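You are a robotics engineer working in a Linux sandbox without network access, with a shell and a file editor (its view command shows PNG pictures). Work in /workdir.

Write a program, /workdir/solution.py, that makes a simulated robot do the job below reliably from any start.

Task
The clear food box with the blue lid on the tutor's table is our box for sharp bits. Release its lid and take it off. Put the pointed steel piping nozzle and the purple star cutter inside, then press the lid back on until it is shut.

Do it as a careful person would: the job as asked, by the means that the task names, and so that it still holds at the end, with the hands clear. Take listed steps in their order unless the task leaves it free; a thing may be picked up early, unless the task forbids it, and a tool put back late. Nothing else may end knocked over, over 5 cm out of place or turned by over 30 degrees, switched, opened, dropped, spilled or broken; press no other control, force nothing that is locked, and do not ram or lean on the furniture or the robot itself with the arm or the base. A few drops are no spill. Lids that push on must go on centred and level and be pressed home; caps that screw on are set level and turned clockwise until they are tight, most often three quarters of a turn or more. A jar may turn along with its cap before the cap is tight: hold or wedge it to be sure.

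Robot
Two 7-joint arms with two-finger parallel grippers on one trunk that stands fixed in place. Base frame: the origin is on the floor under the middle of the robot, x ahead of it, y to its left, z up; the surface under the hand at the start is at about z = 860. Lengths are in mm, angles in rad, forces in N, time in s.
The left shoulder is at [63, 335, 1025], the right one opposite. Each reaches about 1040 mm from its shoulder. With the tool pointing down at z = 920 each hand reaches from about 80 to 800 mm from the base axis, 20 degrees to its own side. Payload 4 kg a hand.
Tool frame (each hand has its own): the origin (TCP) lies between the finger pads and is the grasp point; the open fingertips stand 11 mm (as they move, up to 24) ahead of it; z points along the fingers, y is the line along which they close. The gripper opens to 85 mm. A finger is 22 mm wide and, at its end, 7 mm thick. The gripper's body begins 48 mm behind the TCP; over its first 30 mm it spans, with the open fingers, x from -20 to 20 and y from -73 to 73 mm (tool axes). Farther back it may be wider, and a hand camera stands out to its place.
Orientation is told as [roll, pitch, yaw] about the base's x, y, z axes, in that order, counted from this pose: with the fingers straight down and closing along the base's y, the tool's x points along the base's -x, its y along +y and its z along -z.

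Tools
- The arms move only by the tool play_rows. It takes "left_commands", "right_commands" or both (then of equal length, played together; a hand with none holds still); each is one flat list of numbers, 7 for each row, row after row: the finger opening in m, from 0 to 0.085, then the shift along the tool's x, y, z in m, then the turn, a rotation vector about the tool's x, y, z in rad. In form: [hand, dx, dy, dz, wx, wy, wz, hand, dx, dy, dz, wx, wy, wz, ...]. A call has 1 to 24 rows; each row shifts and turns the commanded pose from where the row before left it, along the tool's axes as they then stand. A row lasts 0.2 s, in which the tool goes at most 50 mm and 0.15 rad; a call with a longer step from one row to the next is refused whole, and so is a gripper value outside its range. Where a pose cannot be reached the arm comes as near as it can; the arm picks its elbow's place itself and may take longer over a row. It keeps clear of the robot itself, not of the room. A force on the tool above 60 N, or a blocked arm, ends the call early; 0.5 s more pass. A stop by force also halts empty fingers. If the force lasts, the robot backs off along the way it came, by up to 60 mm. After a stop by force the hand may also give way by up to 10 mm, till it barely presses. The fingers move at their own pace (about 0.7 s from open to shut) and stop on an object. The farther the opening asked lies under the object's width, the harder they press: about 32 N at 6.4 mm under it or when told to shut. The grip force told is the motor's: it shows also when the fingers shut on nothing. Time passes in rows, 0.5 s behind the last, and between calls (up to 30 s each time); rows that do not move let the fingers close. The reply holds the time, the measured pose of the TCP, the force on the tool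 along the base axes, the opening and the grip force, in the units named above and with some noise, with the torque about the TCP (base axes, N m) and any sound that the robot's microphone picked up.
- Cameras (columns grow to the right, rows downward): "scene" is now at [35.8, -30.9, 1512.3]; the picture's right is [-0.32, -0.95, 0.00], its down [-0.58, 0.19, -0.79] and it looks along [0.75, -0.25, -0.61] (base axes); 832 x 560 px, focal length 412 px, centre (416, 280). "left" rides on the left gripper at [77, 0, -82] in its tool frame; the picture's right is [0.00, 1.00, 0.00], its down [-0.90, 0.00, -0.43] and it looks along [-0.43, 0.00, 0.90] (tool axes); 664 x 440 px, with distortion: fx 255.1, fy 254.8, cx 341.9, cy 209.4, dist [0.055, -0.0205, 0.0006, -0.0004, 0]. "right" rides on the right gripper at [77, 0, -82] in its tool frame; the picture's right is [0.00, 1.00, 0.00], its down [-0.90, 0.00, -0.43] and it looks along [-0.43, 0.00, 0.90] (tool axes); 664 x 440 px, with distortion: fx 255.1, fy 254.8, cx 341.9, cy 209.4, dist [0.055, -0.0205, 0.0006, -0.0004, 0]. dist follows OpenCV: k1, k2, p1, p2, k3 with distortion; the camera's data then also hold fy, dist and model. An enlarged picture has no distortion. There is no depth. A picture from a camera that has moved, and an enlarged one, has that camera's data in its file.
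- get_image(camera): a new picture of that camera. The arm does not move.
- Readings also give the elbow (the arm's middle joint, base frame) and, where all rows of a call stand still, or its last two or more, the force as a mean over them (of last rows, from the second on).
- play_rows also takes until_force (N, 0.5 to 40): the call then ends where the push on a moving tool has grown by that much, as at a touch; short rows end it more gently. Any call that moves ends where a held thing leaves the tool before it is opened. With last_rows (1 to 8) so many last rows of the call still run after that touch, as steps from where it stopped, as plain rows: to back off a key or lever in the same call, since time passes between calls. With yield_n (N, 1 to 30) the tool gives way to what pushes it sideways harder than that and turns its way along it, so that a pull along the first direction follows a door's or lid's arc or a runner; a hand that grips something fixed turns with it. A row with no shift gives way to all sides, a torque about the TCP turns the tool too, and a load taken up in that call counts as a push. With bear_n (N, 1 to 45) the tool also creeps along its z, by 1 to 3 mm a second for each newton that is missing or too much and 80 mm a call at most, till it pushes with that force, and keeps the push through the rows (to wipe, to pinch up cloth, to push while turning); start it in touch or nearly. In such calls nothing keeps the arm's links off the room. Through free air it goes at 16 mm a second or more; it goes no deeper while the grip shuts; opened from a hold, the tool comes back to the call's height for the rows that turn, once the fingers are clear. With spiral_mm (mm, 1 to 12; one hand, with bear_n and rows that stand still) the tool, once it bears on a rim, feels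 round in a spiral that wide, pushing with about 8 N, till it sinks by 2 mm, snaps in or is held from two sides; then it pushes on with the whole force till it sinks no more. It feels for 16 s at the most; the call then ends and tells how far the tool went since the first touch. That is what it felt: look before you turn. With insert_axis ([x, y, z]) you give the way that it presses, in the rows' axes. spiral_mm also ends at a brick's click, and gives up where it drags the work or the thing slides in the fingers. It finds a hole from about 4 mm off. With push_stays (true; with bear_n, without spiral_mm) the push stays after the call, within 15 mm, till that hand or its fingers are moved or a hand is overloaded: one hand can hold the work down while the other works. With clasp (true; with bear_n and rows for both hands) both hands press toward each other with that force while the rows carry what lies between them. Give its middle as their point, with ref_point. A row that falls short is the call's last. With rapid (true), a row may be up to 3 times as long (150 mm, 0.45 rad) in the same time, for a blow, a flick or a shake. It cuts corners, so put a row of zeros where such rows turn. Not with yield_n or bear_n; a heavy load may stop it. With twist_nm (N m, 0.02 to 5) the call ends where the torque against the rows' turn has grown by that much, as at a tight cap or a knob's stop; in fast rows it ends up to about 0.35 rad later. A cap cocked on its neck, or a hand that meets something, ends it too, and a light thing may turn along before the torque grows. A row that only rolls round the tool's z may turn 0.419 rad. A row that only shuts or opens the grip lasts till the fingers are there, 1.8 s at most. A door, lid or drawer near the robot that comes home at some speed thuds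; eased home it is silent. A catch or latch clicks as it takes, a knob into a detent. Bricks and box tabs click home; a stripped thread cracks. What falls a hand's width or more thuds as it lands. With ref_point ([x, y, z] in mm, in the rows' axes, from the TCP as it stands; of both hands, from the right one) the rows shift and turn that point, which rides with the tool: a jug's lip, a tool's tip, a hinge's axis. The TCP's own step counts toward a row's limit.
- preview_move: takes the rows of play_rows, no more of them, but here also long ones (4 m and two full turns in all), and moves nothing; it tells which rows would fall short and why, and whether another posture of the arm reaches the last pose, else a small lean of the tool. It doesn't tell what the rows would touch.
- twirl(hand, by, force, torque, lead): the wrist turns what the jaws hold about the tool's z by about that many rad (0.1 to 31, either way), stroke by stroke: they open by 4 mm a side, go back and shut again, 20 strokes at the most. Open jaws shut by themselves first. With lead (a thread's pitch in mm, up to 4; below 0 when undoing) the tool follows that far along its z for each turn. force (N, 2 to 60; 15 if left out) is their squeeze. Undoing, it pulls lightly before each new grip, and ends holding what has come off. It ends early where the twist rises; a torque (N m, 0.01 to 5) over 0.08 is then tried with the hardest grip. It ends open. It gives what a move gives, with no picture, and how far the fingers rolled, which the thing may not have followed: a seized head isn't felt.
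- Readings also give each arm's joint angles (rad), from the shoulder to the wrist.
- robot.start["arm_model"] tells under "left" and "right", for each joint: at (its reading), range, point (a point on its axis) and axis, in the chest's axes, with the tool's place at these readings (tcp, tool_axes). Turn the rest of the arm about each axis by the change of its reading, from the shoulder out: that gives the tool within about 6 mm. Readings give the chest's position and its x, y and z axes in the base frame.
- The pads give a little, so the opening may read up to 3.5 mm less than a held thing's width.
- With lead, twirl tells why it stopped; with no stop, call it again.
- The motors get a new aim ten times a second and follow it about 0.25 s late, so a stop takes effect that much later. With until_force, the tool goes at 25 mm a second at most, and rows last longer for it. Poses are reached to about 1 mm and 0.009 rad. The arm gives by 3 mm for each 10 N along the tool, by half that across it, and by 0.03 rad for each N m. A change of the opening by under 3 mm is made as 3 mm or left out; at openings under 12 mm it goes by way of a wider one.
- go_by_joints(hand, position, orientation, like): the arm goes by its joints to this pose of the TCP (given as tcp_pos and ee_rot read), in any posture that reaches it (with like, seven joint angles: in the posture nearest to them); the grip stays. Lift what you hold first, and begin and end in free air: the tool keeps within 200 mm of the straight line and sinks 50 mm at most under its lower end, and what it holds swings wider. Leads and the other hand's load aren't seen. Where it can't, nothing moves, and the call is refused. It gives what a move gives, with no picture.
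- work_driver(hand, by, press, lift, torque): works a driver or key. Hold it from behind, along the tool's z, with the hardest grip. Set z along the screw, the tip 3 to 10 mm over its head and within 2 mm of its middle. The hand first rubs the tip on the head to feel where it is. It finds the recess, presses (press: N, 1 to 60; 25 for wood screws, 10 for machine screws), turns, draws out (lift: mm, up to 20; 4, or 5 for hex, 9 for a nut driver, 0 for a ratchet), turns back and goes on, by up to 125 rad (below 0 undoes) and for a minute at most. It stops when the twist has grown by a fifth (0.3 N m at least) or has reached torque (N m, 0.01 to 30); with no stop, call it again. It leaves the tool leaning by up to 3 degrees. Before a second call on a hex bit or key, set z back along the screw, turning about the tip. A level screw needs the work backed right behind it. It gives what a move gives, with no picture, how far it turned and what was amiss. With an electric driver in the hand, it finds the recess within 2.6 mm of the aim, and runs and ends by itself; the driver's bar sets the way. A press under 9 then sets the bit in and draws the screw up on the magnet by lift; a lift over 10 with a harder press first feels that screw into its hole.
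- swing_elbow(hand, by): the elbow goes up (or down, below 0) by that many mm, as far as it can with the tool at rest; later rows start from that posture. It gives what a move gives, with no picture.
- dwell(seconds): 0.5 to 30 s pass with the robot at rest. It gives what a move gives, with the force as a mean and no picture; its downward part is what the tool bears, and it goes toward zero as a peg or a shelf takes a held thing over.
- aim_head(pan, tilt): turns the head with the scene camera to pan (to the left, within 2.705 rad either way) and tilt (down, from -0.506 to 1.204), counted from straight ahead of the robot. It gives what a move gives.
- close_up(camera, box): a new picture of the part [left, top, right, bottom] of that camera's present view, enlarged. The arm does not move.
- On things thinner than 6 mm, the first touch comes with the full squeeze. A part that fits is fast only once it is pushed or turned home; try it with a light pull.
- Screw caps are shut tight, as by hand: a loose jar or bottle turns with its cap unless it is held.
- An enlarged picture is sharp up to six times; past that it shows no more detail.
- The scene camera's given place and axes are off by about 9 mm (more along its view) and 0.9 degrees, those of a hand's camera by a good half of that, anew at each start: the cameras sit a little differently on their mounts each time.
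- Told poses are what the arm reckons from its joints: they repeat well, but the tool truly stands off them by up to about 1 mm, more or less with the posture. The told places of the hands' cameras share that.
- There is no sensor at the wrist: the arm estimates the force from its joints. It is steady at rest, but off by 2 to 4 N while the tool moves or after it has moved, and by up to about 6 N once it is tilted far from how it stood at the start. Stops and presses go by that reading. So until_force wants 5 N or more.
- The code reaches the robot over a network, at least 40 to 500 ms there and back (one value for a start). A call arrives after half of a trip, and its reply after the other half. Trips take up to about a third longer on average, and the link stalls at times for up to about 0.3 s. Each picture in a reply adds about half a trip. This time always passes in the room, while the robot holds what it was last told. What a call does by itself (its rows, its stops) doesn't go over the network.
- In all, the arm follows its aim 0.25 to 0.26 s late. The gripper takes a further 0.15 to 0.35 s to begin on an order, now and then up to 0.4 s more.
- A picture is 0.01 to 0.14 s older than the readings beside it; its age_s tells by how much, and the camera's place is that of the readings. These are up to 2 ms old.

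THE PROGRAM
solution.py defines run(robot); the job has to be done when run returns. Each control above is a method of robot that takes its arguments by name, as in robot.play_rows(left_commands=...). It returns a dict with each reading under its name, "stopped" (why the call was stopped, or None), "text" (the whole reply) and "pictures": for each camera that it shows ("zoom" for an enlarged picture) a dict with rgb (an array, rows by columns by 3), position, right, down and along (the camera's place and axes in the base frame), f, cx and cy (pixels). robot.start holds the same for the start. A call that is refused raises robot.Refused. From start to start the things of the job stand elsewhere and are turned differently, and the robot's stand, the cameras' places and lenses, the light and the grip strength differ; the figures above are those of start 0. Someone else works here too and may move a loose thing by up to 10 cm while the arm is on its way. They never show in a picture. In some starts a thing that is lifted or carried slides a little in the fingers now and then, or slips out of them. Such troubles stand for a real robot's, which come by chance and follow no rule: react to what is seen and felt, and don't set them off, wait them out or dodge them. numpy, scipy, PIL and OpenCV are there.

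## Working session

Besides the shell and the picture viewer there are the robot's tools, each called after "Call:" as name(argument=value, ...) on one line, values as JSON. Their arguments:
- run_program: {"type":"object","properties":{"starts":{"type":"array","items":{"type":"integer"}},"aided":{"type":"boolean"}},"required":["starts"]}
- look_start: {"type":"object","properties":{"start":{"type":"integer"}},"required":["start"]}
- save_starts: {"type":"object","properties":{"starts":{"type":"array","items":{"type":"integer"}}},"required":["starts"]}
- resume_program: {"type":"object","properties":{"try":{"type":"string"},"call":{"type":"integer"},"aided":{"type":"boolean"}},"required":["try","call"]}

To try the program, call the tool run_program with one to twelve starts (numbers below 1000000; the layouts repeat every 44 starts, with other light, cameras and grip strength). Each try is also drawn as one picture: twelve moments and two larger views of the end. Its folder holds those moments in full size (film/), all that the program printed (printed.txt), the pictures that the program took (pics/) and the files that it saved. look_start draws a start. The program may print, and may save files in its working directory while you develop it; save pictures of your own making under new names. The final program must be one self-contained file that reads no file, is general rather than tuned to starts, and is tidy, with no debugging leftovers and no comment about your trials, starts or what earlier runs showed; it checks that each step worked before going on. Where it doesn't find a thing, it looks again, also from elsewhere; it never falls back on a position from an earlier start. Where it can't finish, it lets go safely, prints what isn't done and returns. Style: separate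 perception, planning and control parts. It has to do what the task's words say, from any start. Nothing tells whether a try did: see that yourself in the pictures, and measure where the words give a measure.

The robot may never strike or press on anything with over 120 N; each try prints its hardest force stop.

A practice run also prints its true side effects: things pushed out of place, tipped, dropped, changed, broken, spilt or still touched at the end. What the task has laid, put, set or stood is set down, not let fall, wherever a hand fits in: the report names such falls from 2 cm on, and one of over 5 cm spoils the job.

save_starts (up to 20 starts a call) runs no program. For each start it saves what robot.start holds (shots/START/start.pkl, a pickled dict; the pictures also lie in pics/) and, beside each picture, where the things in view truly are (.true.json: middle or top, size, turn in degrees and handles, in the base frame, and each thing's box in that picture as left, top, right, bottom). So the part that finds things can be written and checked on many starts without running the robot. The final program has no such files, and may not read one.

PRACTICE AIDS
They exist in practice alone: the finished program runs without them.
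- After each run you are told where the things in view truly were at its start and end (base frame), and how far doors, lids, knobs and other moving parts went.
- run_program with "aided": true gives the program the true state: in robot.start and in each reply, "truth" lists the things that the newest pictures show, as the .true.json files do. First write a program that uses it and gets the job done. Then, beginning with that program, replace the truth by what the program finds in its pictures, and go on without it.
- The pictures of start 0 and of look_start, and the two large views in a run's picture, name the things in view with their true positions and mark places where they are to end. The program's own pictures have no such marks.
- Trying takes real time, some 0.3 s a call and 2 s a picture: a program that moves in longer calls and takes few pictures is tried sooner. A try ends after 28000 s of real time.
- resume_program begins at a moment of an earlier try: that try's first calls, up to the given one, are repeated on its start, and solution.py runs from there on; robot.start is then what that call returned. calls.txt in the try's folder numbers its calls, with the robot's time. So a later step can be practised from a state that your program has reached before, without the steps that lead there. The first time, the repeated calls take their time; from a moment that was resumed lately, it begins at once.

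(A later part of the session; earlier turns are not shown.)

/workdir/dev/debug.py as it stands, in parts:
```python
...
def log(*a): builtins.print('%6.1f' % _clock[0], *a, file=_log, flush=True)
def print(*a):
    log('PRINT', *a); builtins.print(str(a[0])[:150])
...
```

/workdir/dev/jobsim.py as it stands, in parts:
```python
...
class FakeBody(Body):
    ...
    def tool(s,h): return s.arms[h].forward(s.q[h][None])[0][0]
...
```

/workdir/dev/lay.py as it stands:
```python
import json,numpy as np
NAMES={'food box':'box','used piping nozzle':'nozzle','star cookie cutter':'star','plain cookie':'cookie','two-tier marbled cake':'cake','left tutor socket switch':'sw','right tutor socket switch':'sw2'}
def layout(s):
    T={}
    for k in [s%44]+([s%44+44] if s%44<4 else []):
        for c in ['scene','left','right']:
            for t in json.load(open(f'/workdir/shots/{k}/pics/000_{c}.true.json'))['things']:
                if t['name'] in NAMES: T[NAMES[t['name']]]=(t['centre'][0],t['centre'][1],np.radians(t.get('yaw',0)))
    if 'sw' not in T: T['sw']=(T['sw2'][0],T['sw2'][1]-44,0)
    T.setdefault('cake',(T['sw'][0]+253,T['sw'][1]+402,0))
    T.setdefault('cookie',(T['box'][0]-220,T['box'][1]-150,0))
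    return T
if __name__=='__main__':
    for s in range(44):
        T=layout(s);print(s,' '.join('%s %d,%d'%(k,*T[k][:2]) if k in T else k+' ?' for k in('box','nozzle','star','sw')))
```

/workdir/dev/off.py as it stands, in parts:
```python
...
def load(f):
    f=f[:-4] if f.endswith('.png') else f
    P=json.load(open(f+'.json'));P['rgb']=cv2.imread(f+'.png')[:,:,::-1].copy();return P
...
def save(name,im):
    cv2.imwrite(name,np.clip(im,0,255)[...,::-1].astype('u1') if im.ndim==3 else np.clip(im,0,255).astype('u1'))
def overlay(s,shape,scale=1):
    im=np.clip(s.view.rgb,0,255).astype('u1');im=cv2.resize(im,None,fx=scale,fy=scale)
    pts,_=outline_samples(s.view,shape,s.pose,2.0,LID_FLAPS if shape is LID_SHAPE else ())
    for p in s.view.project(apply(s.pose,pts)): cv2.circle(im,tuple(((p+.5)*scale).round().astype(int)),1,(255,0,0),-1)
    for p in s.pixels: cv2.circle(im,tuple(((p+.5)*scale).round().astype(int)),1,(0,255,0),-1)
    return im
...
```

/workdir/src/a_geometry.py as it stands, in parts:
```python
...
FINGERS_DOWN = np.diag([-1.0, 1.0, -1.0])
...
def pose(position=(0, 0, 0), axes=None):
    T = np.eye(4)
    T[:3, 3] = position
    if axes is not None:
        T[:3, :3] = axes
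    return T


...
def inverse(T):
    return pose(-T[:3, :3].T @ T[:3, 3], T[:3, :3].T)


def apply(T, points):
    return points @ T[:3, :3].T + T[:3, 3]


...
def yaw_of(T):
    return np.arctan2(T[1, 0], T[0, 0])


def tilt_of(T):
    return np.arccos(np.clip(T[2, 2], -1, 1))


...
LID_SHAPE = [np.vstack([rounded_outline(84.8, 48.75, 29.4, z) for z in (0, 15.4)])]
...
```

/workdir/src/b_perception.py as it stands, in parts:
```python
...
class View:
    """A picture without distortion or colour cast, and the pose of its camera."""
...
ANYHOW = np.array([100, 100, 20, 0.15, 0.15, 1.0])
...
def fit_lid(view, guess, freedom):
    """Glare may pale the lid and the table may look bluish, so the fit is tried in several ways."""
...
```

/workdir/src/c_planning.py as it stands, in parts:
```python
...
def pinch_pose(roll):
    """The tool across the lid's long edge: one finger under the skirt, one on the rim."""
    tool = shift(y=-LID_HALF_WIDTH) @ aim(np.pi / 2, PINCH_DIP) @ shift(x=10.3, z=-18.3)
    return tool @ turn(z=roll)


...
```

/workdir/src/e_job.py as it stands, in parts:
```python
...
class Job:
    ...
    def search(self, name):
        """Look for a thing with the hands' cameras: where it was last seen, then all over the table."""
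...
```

View /tmp/o.png

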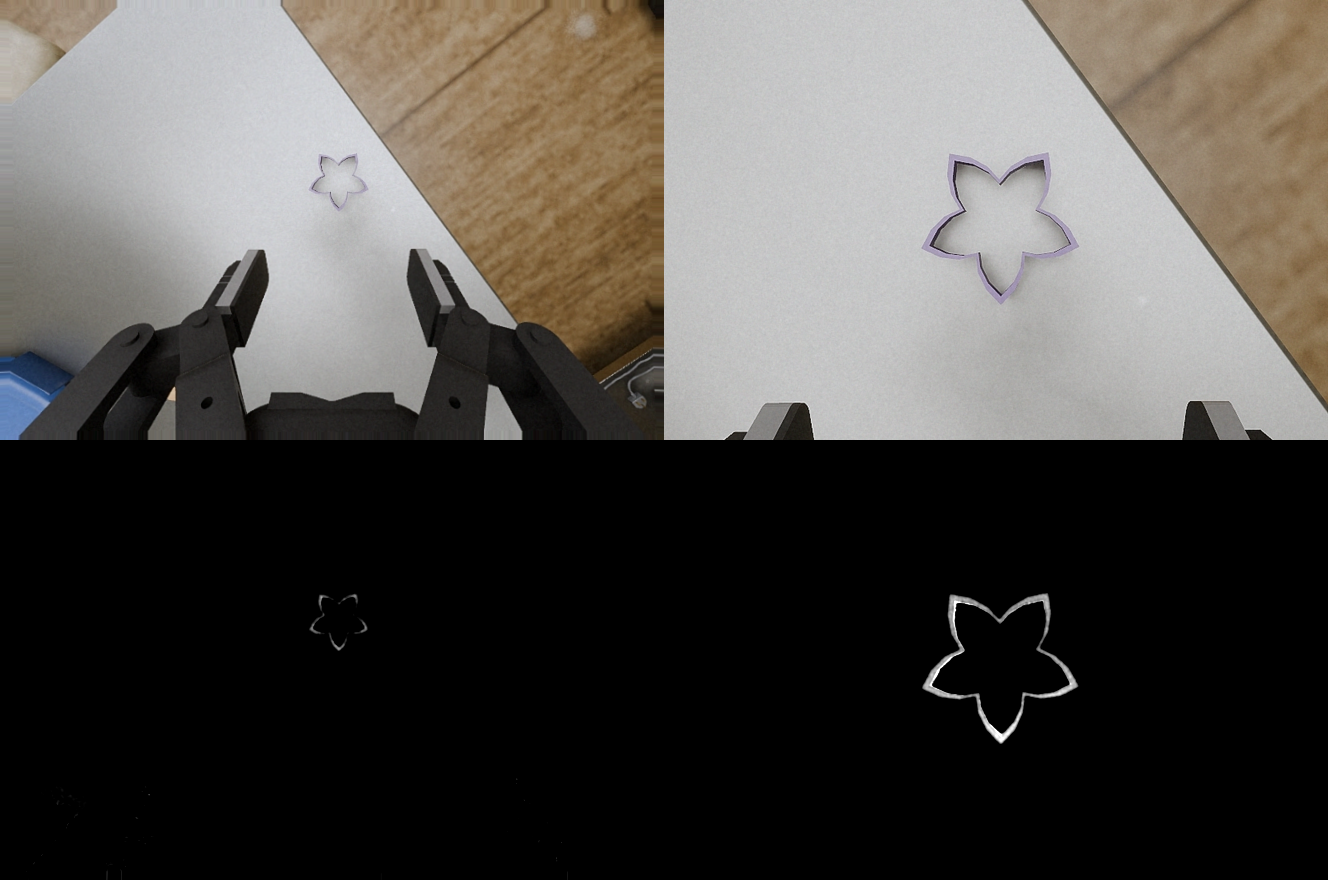

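```bash
cd /workdir; cat > dev/inhand.py <<'EOF'
"""in-hand pictures of the runs, with the truth"""
from off import *
import re
def cases(globs):
    for run in sorted(sum((glob.glob(g) for g in globs),[])):
        try: M=pickle.load(open(run+'/meta.pkl','rb'))
        except Exception: continue
        fs=sorted(glob.glob(run+'/pics/*_right.json')+glob.glob(run+'/pics/*_left.json'),key=lambda f:int(f.split('/')[-1].split('_')[0]))
        J={f:json.load(open(f)) for f in fs}; tool={}; hand=None; used=set()
        for l in open(run+'/log.txt'):
            g=re.search(r'#\d+ (?:play|go_b) (\w) .*?\[(\S+), (\S+), (\S+)\] \[(\S+), (\S+), (\S+)\].*gap (\S+)',l)
            if g:
                h={'l':'left','r':'right'}[g[1]]
                tool[h]=pose([float(g[i]) for i in (2,3,4)],Rotation.from_euler('xyz',[float(g[i]) for i in (5,6,7)]).as_matrix()@FINGERS_DOWN)
                if 15<float(g[8])<24: hand=h
            if '>> lay_lid' in l or '>> hook' in l or '>> seat' in l or '>> take_lid' in l: stage=l.split()[2]
            m=re.search(r'in hand .*\((\S+) (\S+) (\S+) y(\S+) t(\S+)\) \(\[(\S+), (\S+), (\S+)\], (\S+), (\S+),',l)
            if not m: continue
            cam=apply(tool[hand],np.array([77,0,-82.]))
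            f=min((f for f in fs if hand in f.split('/')[-1]),key=lambda f:np.linalg.norm(J[f]['position']-cam))
            if np.linalg.norm(J[f]['position']-cam)>3: continue
            mt=[x for x in M if x['camera']==hand][-1]
            v=[float(m[i]) for i in range(1,11)]
            yield dict(run=run,t=l.split()[0],f=f[:-5],hand=hand,mount=mt['mount'],table=mt['scene']['table'],tool=tool[hand],est=v[:5],truth=v[5:],stage=stage)
def view_of(c): return View(c['hand'],load(c['f']),c['mount'],c['table'])
def nominal(c):
    return min((pinch_pose(r) for r in (-np.pi/2,np.pi/2)),key=lambda g:tilt_of(c['tool']@inverse(g)))
EOF
cat > /tmp/t.py <<'EOF'
from inhand import *
C=list(cases(['runs/039_start96']))[:4]; ims=[]
for c in C:
    v=view_of(c); s=fit_lid(v,c['tool']@inverse(nominal(c)),ANYHOW); print(c['t'],c['hand'],c['truth'],apply(s.pose,np.array([0,0,8.])),np.degrees([yaw_of(s.pose),tilt_of(s.pose)]),s.support)
    ims.append(overlay(s,LID_SHAPE,2)[120:880,480:880])
save('/tmp/o.png',np.hstack(ims))
EOF
rm /tmp/o.png; ./py /tmp/t.py
```

```text
175.9 left [669.0, 127.0, 962.0, 89.0, 12.0] [672.85 130.04 961.1 ] [-88.29  12.69] 0.7434782608695653
328.5 right [757.0, -225.0, 893.0, 89.0, 0.0] [ 757.85 -226.06  892.35] [-91.63   1.17] 0.7248908296943232
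336.7 right [669.0, 130.0, 963.0, 86.0, 15.0] [671.45 128.7  962.42] [-91.59  15.32] 0.7719298245614035
350.0 right [688.0, 128.0, 925.0, 84.0, 3.0] [690.34 127.58 923.04] [-94.54   1.8 ] 0.788546255506608
```

View /tmp/o.png

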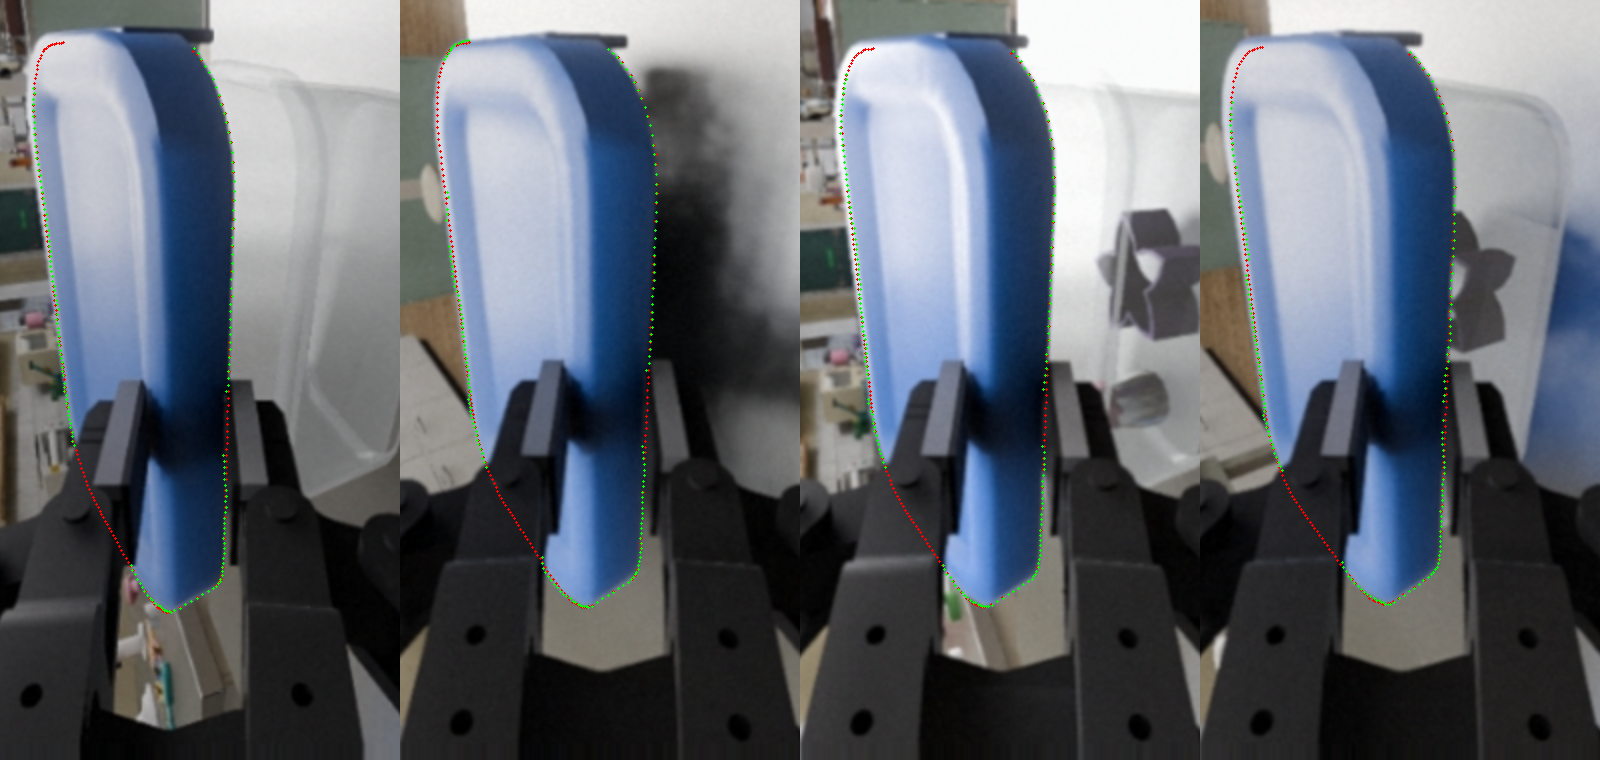

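```bash
cd /workdir; cat > /tmp/t.py <<'EOF'
from inhand import *
C=list(cases(['runs/03[45789]_*'])); pickle.dump(C,open('/tmp/inhand.pkl','wb')); print(len(C))
w=lambda a:(a+90)%180-90
rows=[]
for c in C:
    N=c['tool']@inverse(nominal(c)); t=c['truth']
    d=N[:3,:3].T@(np.array(t[:3])-apply(N,np.array([0,0,8.])))
    rows.append((c['stage'],w(t[3]-np.degrees(yaw_of(N))),w(c['est'][3]-t[3]),*d,t[4]-np.degrees(tilt_of(N)),c['run'][-11:],c['t']))
for st in sorted({r[0] for r in rows}):
    R=np.array([r[1:7] for r in rows if r[0]==st]); print(st,len(R),'true-nominal yaw, est-true yaw, dx dy dz, tilt'); print(np.percentile(R,[0,10,50,90,100],axis=0).T.round(1))
for r in rows:
    if abs(r[1])>1.8 or abs(r[3])>3.5: print(r[0],np.round(r[1:7],1),r[7:])
EOF
./py /tmp/t.py
```

```text
173
hook_lid 52 true-nominal yaw, est-true yaw, dx dy dz, tilt
[[ -1.4  -0.9  -0.2   0.4   0.8]
 [ -3.2  -0.7   0.4   1.1   1.3]
 [ -2.3  -1.2   0.4   1.6   2.2]
 [ -3.6  -1.6  -0.9  -0.1   0.3]
 [ -5.5  -1.2   0.9   1.7   2.5]
 [-10.8  -2.4  -0.1   1.7   2.7]]
lay_lid_down 53 true-nominal yaw, est-true yaw, dx dy dz, tilt
[[ -2.5  -1.1  -0.    0.6   2.3]
 [ -2.1  -0.4   0.6   2.2   3.1]
 [ -2.2  -0.9   0.4   2.2   3.3]
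 [ -3.4  -3.   -0.8   0.2   1.1]
 [ -6.7  -1.5   0.1   1.1   1.6]
 [-11.7  -4.6  -0.5   0.4   0.7]]
seat_lid 40 true-nominal yaw, est-true yaw, dx dy dz, tilt
[[-1.2 -0.8 -0.2  0.4  0.8]
 [-2.8 -0.8  0.1  1.1  2.9]
 [-2.8 -1.7  0.2  1.7  2.3]
 [-2.4 -1.6 -1.  -0.2  0.1]
 [-2.2 -0.9  0.8  2.9  5.1]
 [-7.2 -2.5 -0.2  0.9  6.4]]
take_lid 28 true-nominal yaw, est-true yaw, dx dy dz, tilt
[[-1.1 -0.8 -0.3  0.5  1.3]
 [-1.1 -0.6  0.1  1.8  2.7]
 [-2.7 -2.2  1.1  2.1  2.5]
 [-3.  -1.8 -1.  -0.5 -0.2]
 [-2.7 -1.   0.8  1.8  2.1]
 [-5.  -2.6 -0.2  1.6  2.8]]
lay_lid_down [ 2.3 -2.1 -1.5 -3.1 -1.8 -5.7] ('039_start96', '402.0')
lay_lid_down [-2.5  2.2  0.8 -2.3  0.9 -2.2] ('039_start96', '448.3')
lay_lid_down [-2.1  3.1  2.7 -2.  -0.7 -3.7] ('039_start96', '490.0')
lay_lid_down [-2.   2.7  2.2 -3.4 -0.2 -4.9] ('039_start96', '533.2')
```

```bash
cd /workdir; wc -l src/*.py; cat src/e_job.py
```

```text
  181 src/a_geometry.py
  499 src/b_perception.py
  583 src/c_planning.py
  106 src/d_control.py
  564 src/e_job.py
 1933 total


# =====================================================================================
# The job
# =====================================================================================

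ATTEMPTS = 30


class Job:
    """Looks at the table, does the step that is due, and repeats that until the box is shut."""

    def __init__(self, robot):
        self.body = Body(robot)
        self.scene = Scene(table=upright(570, 0, TABLE_Z))
        self.eyes = Eyes(self.body, self.scene)
        self.planner = Planner(robot.start, self.body.posture)
        self.to_measure = [*HANDS, 'scene']
        self.lid_shut = True
        self.boxed = set()
        self.icing_rays = []
        self.begun = []

    def undone(self):
        steps = [f'the {name} is not in the box' for name in SHARP_BITS if name not in self.boxed]
        return steps + ['the lid is not shut'] * (not self.lid_shut)

    def work(self):
        for attempt in range(ATTEMPTS):
            self.begun = []
            try:
                self.stow()
                if self.to_measure:
                    self.measure_cameras(OUTLOOKS[attempt % len(OUTLOOKS)])
                self.survey()
                if not self.undone():
                    return
                self.next_step()
            except Trouble as trouble:
                print(f'Trouble: {trouble}.')
                self.planner.shunned += self.begun[-1:]
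                self.let_go()

    def next_step(self):
        scene = self.scene
        loose = [name for name in SHARP_BITS if name not in self.boxed]
        if self.lid_shut:
            self.open_box()
        elif over_box(scene, scene.lid) and not loose:
            self.press_lid()
        elif not lid_is_parked(scene) or any(lid_covers(scene, name) for name in loose):
            self.park_lid()
        elif loose:
            self.put_in(loose[0])
        else:
            self.put_lid_on()

    # ---------------------------------------------------------------------------------
    # Getting about

    def travel(self, hand, goal, other_arm=None):
        """Bring the empty hand to a posture."""
        stops = self.planner.way(hand, goal, self.body.openings[hand], self.scene, other_arm)
        if stops is None:
            raise Trouble(f'there is no free way for the {hand} arm')
        for stop in stops:
            now = self.body.posture(hand)
            for posture in np.linspace(now, stop, int(np.abs(stop - now)[:6].max() / 1.2) + 2)[1:]:
                self.body.swing(hand, self.planner.arms[hand].forward(posture[None])[0][0], posture)

    def stow(self, hands=HANDS, other_arm=None):
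        for hand in hands:
            if np.abs(self.body.posture(hand) - STOWED).max() > 0.15:
                self.travel(hand, STOWED, other_arm)

    def begin(self, plan, opening, other_arm=None):
        """Go to the first pose of a plan, with the other arm out of the way unless it is at work."""
        if plan is None:
            raise Trouble('no hand has a free route')
        self.begun.append(plan.poses[0])
        if other_arm is None:
            self.stow([other_hand(plan.hand)])
        self.body.jaws(plan.hand, opening)
        self.travel(plan.hand, plan.postures[0], other_arm)
        return plan

    def approach(self, name, make_plan, opening, leeways=(10,), other_arm=None):
        """Go to a thing and look at it. Returns the plan, set right by what the hand's camera sees.

        Each look, the second from close by, has to agree with the one before within its leeway:
        the thing may be on the move.
        """
        for _ in range(4):
            planned, tipped = getattr(self.scene, name), self.scene.tipped
            plan = self.begin(make_plan(), opening(), other_arm)
            poses, self.icing_rays = plan.poses.copy(), []
            for look, leeway in enumerate(leeways):
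                expected = getattr(self.scene, name)
                if look:
                    self.body.move(plan.hand, poses[look], STEADY)
                if not self.locate(name, self.eyes.look(plan.hand)):
                    raise Trouble(f'the {plan.hand} hand does not see the {name}')
                distance, angle = apart(expected, getattr(self.scene, name))
                if distance > leeway or angle > 0.2 or tipped != self.scene.tipped:
                    self.body.move(plan.hand, plan.poses[0])
                    break
                poses[:4] = getattr(self.scene, name) @ inverse(planned) @ plan.poses[:4]
            else:
                return replace(plan, poses=poses)
        raise Trouble(f'the {name} does not stay in its place')

    def let_go(self):
        """Set down whatever is held, and draw the hands back from the table."""
        for hand in sorted(HANDS, key=self.body.gap):
            try:
                if self.body.holds(hand):
                    self.body.feel(hand, raised(self.body.tool(hand), -150), SLOW)
                    self.body.jaws(hand, min(self.body.gap(hand) + 8, WIDE_OPEN))
                tool = self.body.tool(hand)
                if tool[2, 3] < TABLE_Z + 110:
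                    self.body.move(hand, tool @ shift(z=-65), SLOW)
                    self.body.move(hand, raised(self.body.tool(hand), 30), STEADY)
            except Trouble as trouble:
                print(f'Trouble while letting go: {trouble}.')

    # ---------------------------------------------------------------------------------
    # Looking

    def find_table(self):
        for pan in (0, 0.2, -0.2):
            self.body.call('aim_head', pan=pan, tilt=0.88)
            view = self.eyes.look('scene')
            table = find_table(view, self.scene.table)
            if table is not None:
                self.scene.table = table
                return
        raise Trouble('the table is not seen')

    def measure_cameras(self, outlook):
        """Find out how each camera sits on its mount, with the shut lid as the mark."""
        self.find_table()
        self.survey(('lid',))
        while self.to_measure[0] != 'scene':
            self.measure_hand_camera(self.to_measure[0], outlook)
            self.to_measure.pop(0)
        self.stow()
        sighting = self.eyes.lid(self.eyes.look('scene'), LID_SHUT_Z, ANYHOW)
        if sighting is not None:
            self.eyes.mounts['scene'] = solve_mount([sighting], self.scene.lid, [0.3, 0.3, 0.003],
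                                                    [7, 7, 11] + [0.01] * 3, 15.0)[0]
        self.to_measure.pop(0)
        self.find_table()

    def measure_hand_camera(self, hand, outlook):
        stances = [(150, -1.1), (150, 1.1), (75, 1.1), (75, -1.1)]
        plan = self.planner.views(self.scene, self.scene.lid[:3, 3] + 10 * UP, stances, [hand], outlook)
        sightings = []
        for tool in self.begin(plan, WIDE_OPEN).poses[:len(stances)]:
            self.body.move(hand, tool)
            sightings.append(self.eyes.lid(self.eyes.look(hand), LID_SHUT_Z, ANYHOW))
        if None in sightings:
            raise Trouble(f'the {hand} hand does not see the lid')
        guess = levelled(sightings[-1].pose, LID_SHUT_Z)
        mount, lid, misfit = solve_mount(sightings, guess, [30, 30, 0.2], [6, 6, 8] + [0.01] * 3)
        if misfit > 3:
            raise Trouble(f'the views of the {hand} hand do not agree')
        self.eyes.mounts[hand] = mount
        self.scene.lid, self.scene.box = lid, levelled(lid, 0)

    def survey(self, names=('lid', 'box', *SHARP_BITS)):
        """Look from the head for everything that matters; what is not seen, the hands look for."""
        scene, view = self.scene, self.eyes.look('scene')
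        for name, found in [('cake', find_cake(view, scene.table)), ('cookie', find_cookie(view, scene.table))]:
            if found is not None:
                setattr(scene, name, found)
        missing = []
        for name in names:
            covered = name == 'box' and (self.lid_shut or not lid_is_parked(scene))
            if not (covered or name in self.boxed or self.locate(name, view)):
                missing.append(name)
        for name in missing:
            if not lid_covers(scene, name):
                self.search(name)

    def search(self, name):
        """Look for a thing with the hands' cameras: where it was last seen, then all over the table."""
        last = getattr(self.scene, name)
        places = apply(self.scene.table, cuboid([200, 40, -120], [0, 280, -280], [0]))
        looks = [(last[:3, 3], outlook) for outlook in OUTLOOKS[:2] if last is not None]
        looks += [(place, outlook) for outlook in OUTLOOKS[:2] for place in places]
        if not any(self.look_for(name, place, 190, HANDS, outlook) for place, outlook in looks):
            raise Trouble(f'the {name} is not to be found')

    def look_for(self, name, place, distance, hands, outlook):
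        """Point a hand's camera at a place. Returns whether it sees the thing."""
        plan = self.planner.views(self.scene, place, [(distance, 0)], hands, outlook)
        return plan is not None and self.locate(name, self.eyes.look(self.begin(plan, WIDE_OPEN).hand))

    def locate(self, name, view):
        """Look for a thing in a picture and note its pose. Returns whether it was seen."""
        found = getattr(self, 'locate_' + name)(view)
        if found is None:
            return False
        last = getattr(self.scene, name)
        if last is not None and name != 'nozzle':
            flat_star = name == 'star' and name not in self.scene.tipped
            found = turned_like(found, last, 5 if flat_star else 2)
        setattr(self.scene, name, found)
        if name == 'lid' and self.lid_shut:
            self.scene.box = levelled(found, 0)
        return True

    def locate_lid(self, view):
        if self.lid_shut:
            trusted = view.camera in HANDS and not self.to_measure
            sighting = self.eyes.lid(view, LID_SHUT_Z, ON_A_LEVEL if trusted else ANYHOW)
            return sighting and on_level(sighting, LID_SHUT_Z)
        sighting = self.eyes.lid(view, np.clip(self.scene.lid[2, 3] - TABLE_Z, 20, 50), ANYHOW)
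        if sighting and lid_is_parked(replace(self.scene, lid=sighting.pose)):
            return on_level(sighting, LID_PARKED_Z)
        return sighting and sighting.pose

    def locate_box(self, view):
        """The head sees the clear box less well than the hands; it only tells if the box was moved."""
        found = self.eyes.box(view, self.scene.box)
        if found is not None and view.camera == 'scene':
            distance, angle = apart(found, self.scene.box)
            return self.scene.box if distance < 8 and angle < 0.1 else found
        return found

    def locate_star(self, view):
        seen = self.eyes.star(view, BOX_FLOOR_Z * ('star' in self.boxed))
        if seen is None:
            return None
        self.note_tipped('star', seen[1])
        return seen[0]

    def note_tipped(self, name, tipped):
        self.scene.tipped = self.scene.tipped | {name} if tipped else self.scene.tipped - {name}

    def locate_nozzle(self, view):
        """Two looks from one hand tell the icing's height, and so whether the nozzle stands or lies."""
        seen = self.eyes.icing(view)
        if seen is None:
            return None
        near, ray = seen
        floor = TABLE_Z + BOX_FLOOR_Z * ('nozzle' in self.boxed)
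        self.icing_rays = [*self.icing_rays, ray][-2:] if view.camera in HANDS else []
        if len(self.icing_rays) == 2:
            icing, miss = meeting_point(self.icing_rays)
            if miss < 2.5 and 0 < icing[2] - floor < ICING_Z + 10:
                self.note_tipped('nozzle', icing[2] - floor < (ICING_Z + LYING_ICING_Z) / 2)
        if 'nozzle' in self.scene.tipped:
            return lying_nozzle(near, at_height(ray, floor + LYING_ICING_Z))
        return upright(*at_height(ray, floor + ICING_Z)[:2], floor)

    def lid_in_hand(self, hand, grip):
        """The tool's pose in the frame of the lid that it holds."""
        guess = self.body.tool(hand) @ inverse(grip)
        sighting = fit_lid(self.eyes.look(hand), guess, ANYHOW)
        if sighting.support < 0.3:
            raise Trouble('the lid is not seen in the hand')
        return inverse(sighting.pose) @ self.body.tool(hand)

    # ---------------------------------------------------------------------------------
    # The lid

    def open_box(self):
        """One hand holds the box down while the other lifts the lid's edge until it lets go."""
        body, planner, scene = self.body, self.planner, self.scene
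        if planner.opening(scene) is None:
            self.make_room()
            return
        hold = self.approach('lid', lambda: (planner.opening(scene) or [None])[0], lambda: WIDE_OPEN, (10, 6))
        holder, lifter = hold.hand, other_hand(hold.hand)
        body.move(holder, hold.poses[1], STEADY, exactly=True)
        body.move(holder, hold.poses[2], SLOW)
        body.grip(holder, 76, 6)
        width, holding_arm = body.gap(holder), planner.arm_balls(holder, body.posture(holder))

        pinch = self.approach('lid', lambda: planner.pinch(scene, lifter, holding_arm), lambda: 40,
                              other_arm=holding_arm)
        self.pinch_lid(pinch)
        lid = self.pop_lid(lifter, pinch.grip)
        if abs(body.gap(holder) - width) > 3:
            raise Trouble('the box has slipped from the hand that holds it')

        # The lid would jam on a box that cannot give way while it is unhooked.
        body.jaws(holder, WIDE_OPEN)
        lifted = self.unhook_lid(lifter, lid, pinch.grip)
        body.grip(holder, width, 6)
        if body.feel(lifter, lifted, SLOW, 10.0):
            raise Trouble('the lid has not come off')
        self.lid_shut = False

        body.jaws(holder, WIDE_OPEN)
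        body.move(holder, hold.poses[1], SLOW)
        body.move(holder, hold.poses[0], STEADY)
        self.stow([holder], planner.arm_balls(lifter, body.posture(lifter)))
        self.lay_lid_down(lifter, pinch.grip)

    def pinch_lid(self, plan):
        """Pinch the edge of the lid on the box; deeper in if the lower finger misses the skirt."""
        body, hand, inwards = self.body, plan.hand, (plan.poses[2] @ inverse(plan.grip))[:3, 1]
        body.sounds.clear()
        for deeper in (1, 4):
            beside, pinching = shift(*(deeper * inwards)) @ plan.poses[1:3]
            body.move(hand, beside, STEADY, exactly=True)
            body.move(hand, pinching, SLOW)
            body.jaws(hand, 0)
            if abs(body.gap(hand) - 21) < 4:
                return
            body.jaws(hand, 40)
        raise Trouble('the fingers miss the edge of the lid')

    def pop_lid(self, hand, grip):
        """Pull the pinched edge up little by little until the lid pops. Returns where it rests."""
        body = self.body
        shut = body.tool(hand) @ inverse(grip)
        for _ in range(6 if self.lid_shut else 3):
            if 'pop' not in body.sounds:
                body.move(hand, raised(body.tool(hand), 2.5), CREEPING)
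        self.lid_shut &= 'pop' not in body.sounds
        if self.lid_shut:
            raise Trouble('the lid has not let go')
        return raised(shut, LID_RESTING_Z - LID_SHUT_Z)

    def unhook_lid(self, hand, lid, grip):
        """Tip the pinched lid and draw it back from the rim. Returns the pose to lift it to."""
        tipped, drawn_back, lifted = unhooking(lid) @ grip
        self.body.move(hand, tipped, SLOW)
        self.body.move(hand, drawn_back, SLOW)
        return lifted

    def make_room(self):
        """Set aside a sharp bit that is in the way of the hands that open the box."""
        for names in (['nozzle'], ['star'], SHARP_BITS):
            plans = self.planner.opening(replace(self.scene, **dict.fromkeys(names)))
            if plans:
                hands = np.vstack([swept(plan.poses[None], hand_balls(WIDE_OPEN))[0][0] for plan in plans])
                self.set_aside(min(names, key=lambda name: apart(getattr(self.scene, name), self.scene.box)[0]),
                               keep_free=hands)
                return
        raise Trouble('the hands cannot get at the box')

    def take_lid(self, make_plan):
        """Slide one finger under the loose lid's skirt, pinch the edge and lift it."""
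        body, parked = self.body, lid_is_parked(self.scene)
        plan = self.approach('lid', make_plan, lambda: LID_JAWS, (10,) if parked else (15, 10))
        hand, under = plan.hand, under_skirt(self.scene.lid, plan.poses[2])
        beside = plan.poses[1] @ inverse(plan.poses[2]) @ under
        body.move(hand, raised(beside, 2), STEADY, exactly=True)
        body.move(hand, raised(beside, -2), CREEPING)
        body.move(hand, under, CREEPING)
        body.grip(hand, 21, 4)
        lifted = raised(body.tool(hand), 12)
        if not lid_is_parked(self.scene):
            lifted = self.unhook_lid(hand, body.tool(hand) @ inverse(plan.grip), plan.grip)
        body.move(hand, lifted, SLOW)
        return plan

    def park_lid(self):
        def parking():
            return self.planner.transfer(self.scene, 'lid', *spots_on_table(self.scene, 'lid'))

        plan = self.take_lid(parking)
        self.lay_lid_down(plan.hand, plan.grip)

    def lid_route(self, hand, held, to_box=False):
        """The route to the table or the box for the lid as it sits in the fingers, or None."""
        self.scene.lid = self.body.tool(hand) @ inverse(held)
        spots = (spots_in_box if to_box else spots_on_table)(self.scene, 'lid')
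        return self.planner.transfer(self.scene, 'lid', *spots, to_box, [hand], held)

    def lay_lid_down(self, hand, grip):
        """Set the lid down level; if it hangs too far for that, with its far edge first."""
        body, plan = self.body, self.lid_route(hand, self.lid_in_hand(hand, grip))
        if plan is None:
            body.move(hand, raised(body.tool(hand), 30), STEADY)
            plan = self.lid_route(hand, grip)
            if plan is None:
                raise Trouble('there is no free route for the lid')
            plan.poses[3:5] = raised(plan.poses[3:5], 30)
        self.carry(plan)
        if not body.feel(hand, raised(plan.poses[5], 12), SLOW, 8.0):
            body.feel(hand, raised(plan.poses[5], -1))
        body.jaws(hand, LID_JAWS, step_of(lid_jaws_shift(body.tool(hand))))
        self.leave_lid(hand, plan.spot)

    def leave_lid(self, hand, spot):
        """Draw the lower finger out from under the lid's skirt."""
        self.scene.lid = spot
        self.body.move(hand, spot @ shift(y=-20, z=1) @ inverse(spot) @ self.body.tool(hand), 2 * CREEPING)
        self.body.move(hand, self.body.tool(hand) @ shift(z=-75), STEADY)

    def put_lid_on(self):
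        scene = self.scene

        def closing(hands=HANDS):
            return self.planner.transfer(scene, 'lid', *spots_in_box(scene, 'lid'), True, hands)

        plan = closing()
        if plan is None:
            self.park_lid()
            return
        rim = scene.box[:3, 3] + RIM_Z * UP
        if not any(self.look_for('box', rim, 100, [hand], outlook)
                   for hand in (plan.hand, other_hand(plan.hand)) for outlook in OUTLOOKS):
            raise Trouble('the open box is not seen')
        plan = self.take_lid(lambda: closing([plan.hand]) or closing())
        brought = self.bring_lid(plan.hand, plan.grip)
        if not (brought and self.hook_lid(brought)):
            self.lay_lid_down(plan.hand, plan.grip)
            raise Trouble('the lid has not gone onto the box')

    def bring_lid(self, hand, grip):
        """Carry the lid over the box, by a new route whenever it slides in the fingers.

        Returns the last plan with the grip as it now is, or None if there is no route.
        """
        held = self.lid_in_hand(hand, grip)
        for _ in range(3):
            plan = self.lid_route(hand, held, to_box=True)
            if plan is None:
                break
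            self.carry(plan)
            held = self.lid_in_hand(hand, held)
            if apart(held, plan.grip)[1] < 0.06:
                return replace(plan, grip=held)
        return None

    def hook_lid(self, plan):
        """Lower the lid's near edge in front of the rim and seat it. Returns whether it went down."""
        body, hand = self.body, plan.hand
        for aside in (0, 2.5, -2.5):
            seat = plan.spot @ shift(x=aside)
            over, hooked = hooking(seat)[:2] @ plan.grip
            body.move(hand, raised(over, -10), SLOW, exactly=True)
            if not body.feel(hand, hooked) or apart(body.tool(hand), hooked)[0] < 3:
                self.seat_lid(hand, seat, plan.grip)
                return True
            body.move(hand, raised(body.tool(hand), 10), SLOW)
        return False

    def seat_lid(self, hand, seat, held):
        """Push the hooked lid snug and lower its far edge; once more if that lands on the rim."""
        body = self.body
        for again in (False, True, True):
            if again:
                body.move(hand, hooking(seat)[1] @ held, 2 * CREEPING)
                held = self.lid_in_hand(hand, held)
            snug, half_down, level, seated = hooking(seat)[2:] @ held
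            body.move(hand, snug, CREEPING)
            body.move(hand, half_down, 2 * CREEPING)
            body.move(hand, level, 2 * CREEPING)
            body.feel(hand, seated)
            lid = body.tool(hand) @ inverse(self.lid_in_hand(hand, held))
            seat = levelled(lid, LID_RESTING_Z)
            if lid_is_seated(lid):
                break
        self.scene.box = levelled(seat, 0)
        body.jaws(hand, LID_JAWS)
        self.leave_lid(hand, seat)

    def press_lid(self):
        """Press the lid's middle with shut fingers until it snaps home."""
        body, scene = self.body, self.scene
        plan = self.approach('lid', lambda: self.planner.press(scene), lambda: WIDE_OPEN)
        hand = plan.hand
        if not lid_is_seated(scene.lid):
            self.park_lid()
            return
        body.jaws(hand, 0)
        body.move(hand, plan.poses[1], STEADY)
        if not body.feel(hand, plan.poses[2]):
            raise Trouble('the lid is not felt')
        body.press(hand, 34.0)
        self.lid_shut = 'snap' in body.sounds
        body.move(hand, raised(body.tool(hand), 20), SLOW)
        body.move(hand, plan.poses[0], STEADY)
        if not self.lid_shut:
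            self.open_box()

    # ---------------------------------------------------------------------------------
    # The sharp bits

    def take(self, name, make_plan):
        body = self.body
        plan = self.approach(name, make_plan, lambda: grips_for(name, self.scene).opening, (10, 4))
        body.move(plan.hand, plan.poses[1], SLOW)
        body.feel(plan.hand, plan.poses[2], SLOW, 8.0)
        body.grip(plan.hand, grips_for(name, self.scene).width, 6)
        return plan

    def carry(self, plan):
        for tool in plan.poses[3:5]:
            self.body.move(plan.hand, tool, STEADY)
            if not self.body.holds(plan.hand):
                raise Trouble(f'the {plan.hand} hand lost what it held')

    def set_down(self, name, plan, floor):
        """Lower a thing until it touches, let go of it and draw back upwards."""
        body, hand = self.body, plan.hand
        down = raised(plan.poses[5], TABLE_Z + floor - plan.spot[2, 3])
        body.move(hand, plan.poses[4], SLOW, exactly=True)
        if not body.feel(hand, raised(down, 12), SLOW):
            body.feel(hand, raised(down, -1.5))
        if body.tool(hand)[2, 3] - down[2, 3] > 25:
            body.move(hand, plan.poses[4], SLOW)
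            return False
        body.jaws(hand, body.gap(hand) + 6)
        body.move(hand, plan.poses[6], SLOW)
        setattr(self.scene, name, levelled(plan.spot, floor))
        return True

    def set_aside(self, name, **wishes):
        def aside():
            return self.planner.transfer(self.scene, name, *spots_on_table(self.scene, name, **wishes))

        plan = self.take(name, aside)
        self.carry(plan)
        if not self.set_down(name, plan, 0):
            raise Trouble(f'something is in the way under the {name}')

    def put_in(self, name):
        scene, planner = self.scene, self.planner
        if over_box(scene, getattr(scene, name), 12):
            self.search(name)
            if over_box(scene, getattr(scene, name)):
                self.boxed.add(name)
                return
        if planner.into_box(scene, name) is None:
            self.set_aside(name, near=scene.box)
            return
        plan = self.take(name, lambda: planner.into_box(scene, name))
        for _ in range(3):
            planned = scene.box
            self.carry(plan)
            if not self.locate('box', self.eyes.look(plan.hand)):
                self.locate('box', self.eyes.look('scene'))
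            moved = scene.box @ inverse(planned)
            close = apart(planned, scene.box)[0] < 10
            if close and self.set_down(name, replace(plan, poses=moved @ plan.poses, spot=moved @ plan.spot),
                                       BOX_FLOOR_Z):
                break
            setattr(scene, name, self.body.tool(plan.hand) @ inverse(plan.grip))
            plan = planner.into_box(scene, name, [plan.hand], plan.grip)
            if plan is None:
                raise Trouble(f'there is no free route for the {name}')
        else:
            raise Trouble(f'the {name} does not go into the box')
        self.boxed.add(name)
        self.icing_rays = []
        view = self.eyes.look(plan.hand)
        self.locate('box', view)
        if not (self.locate(name, view) and over_box(scene, getattr(scene, name), 5)):
            self.boxed.remove(name)


def run(robot):
    job = Job(robot)
    job.work()
    undone = job.undone()
    print('Not done: ' + ', '.join(undone) + '.' if undone else 'Done: both sharp bits are in the shut box.')
```

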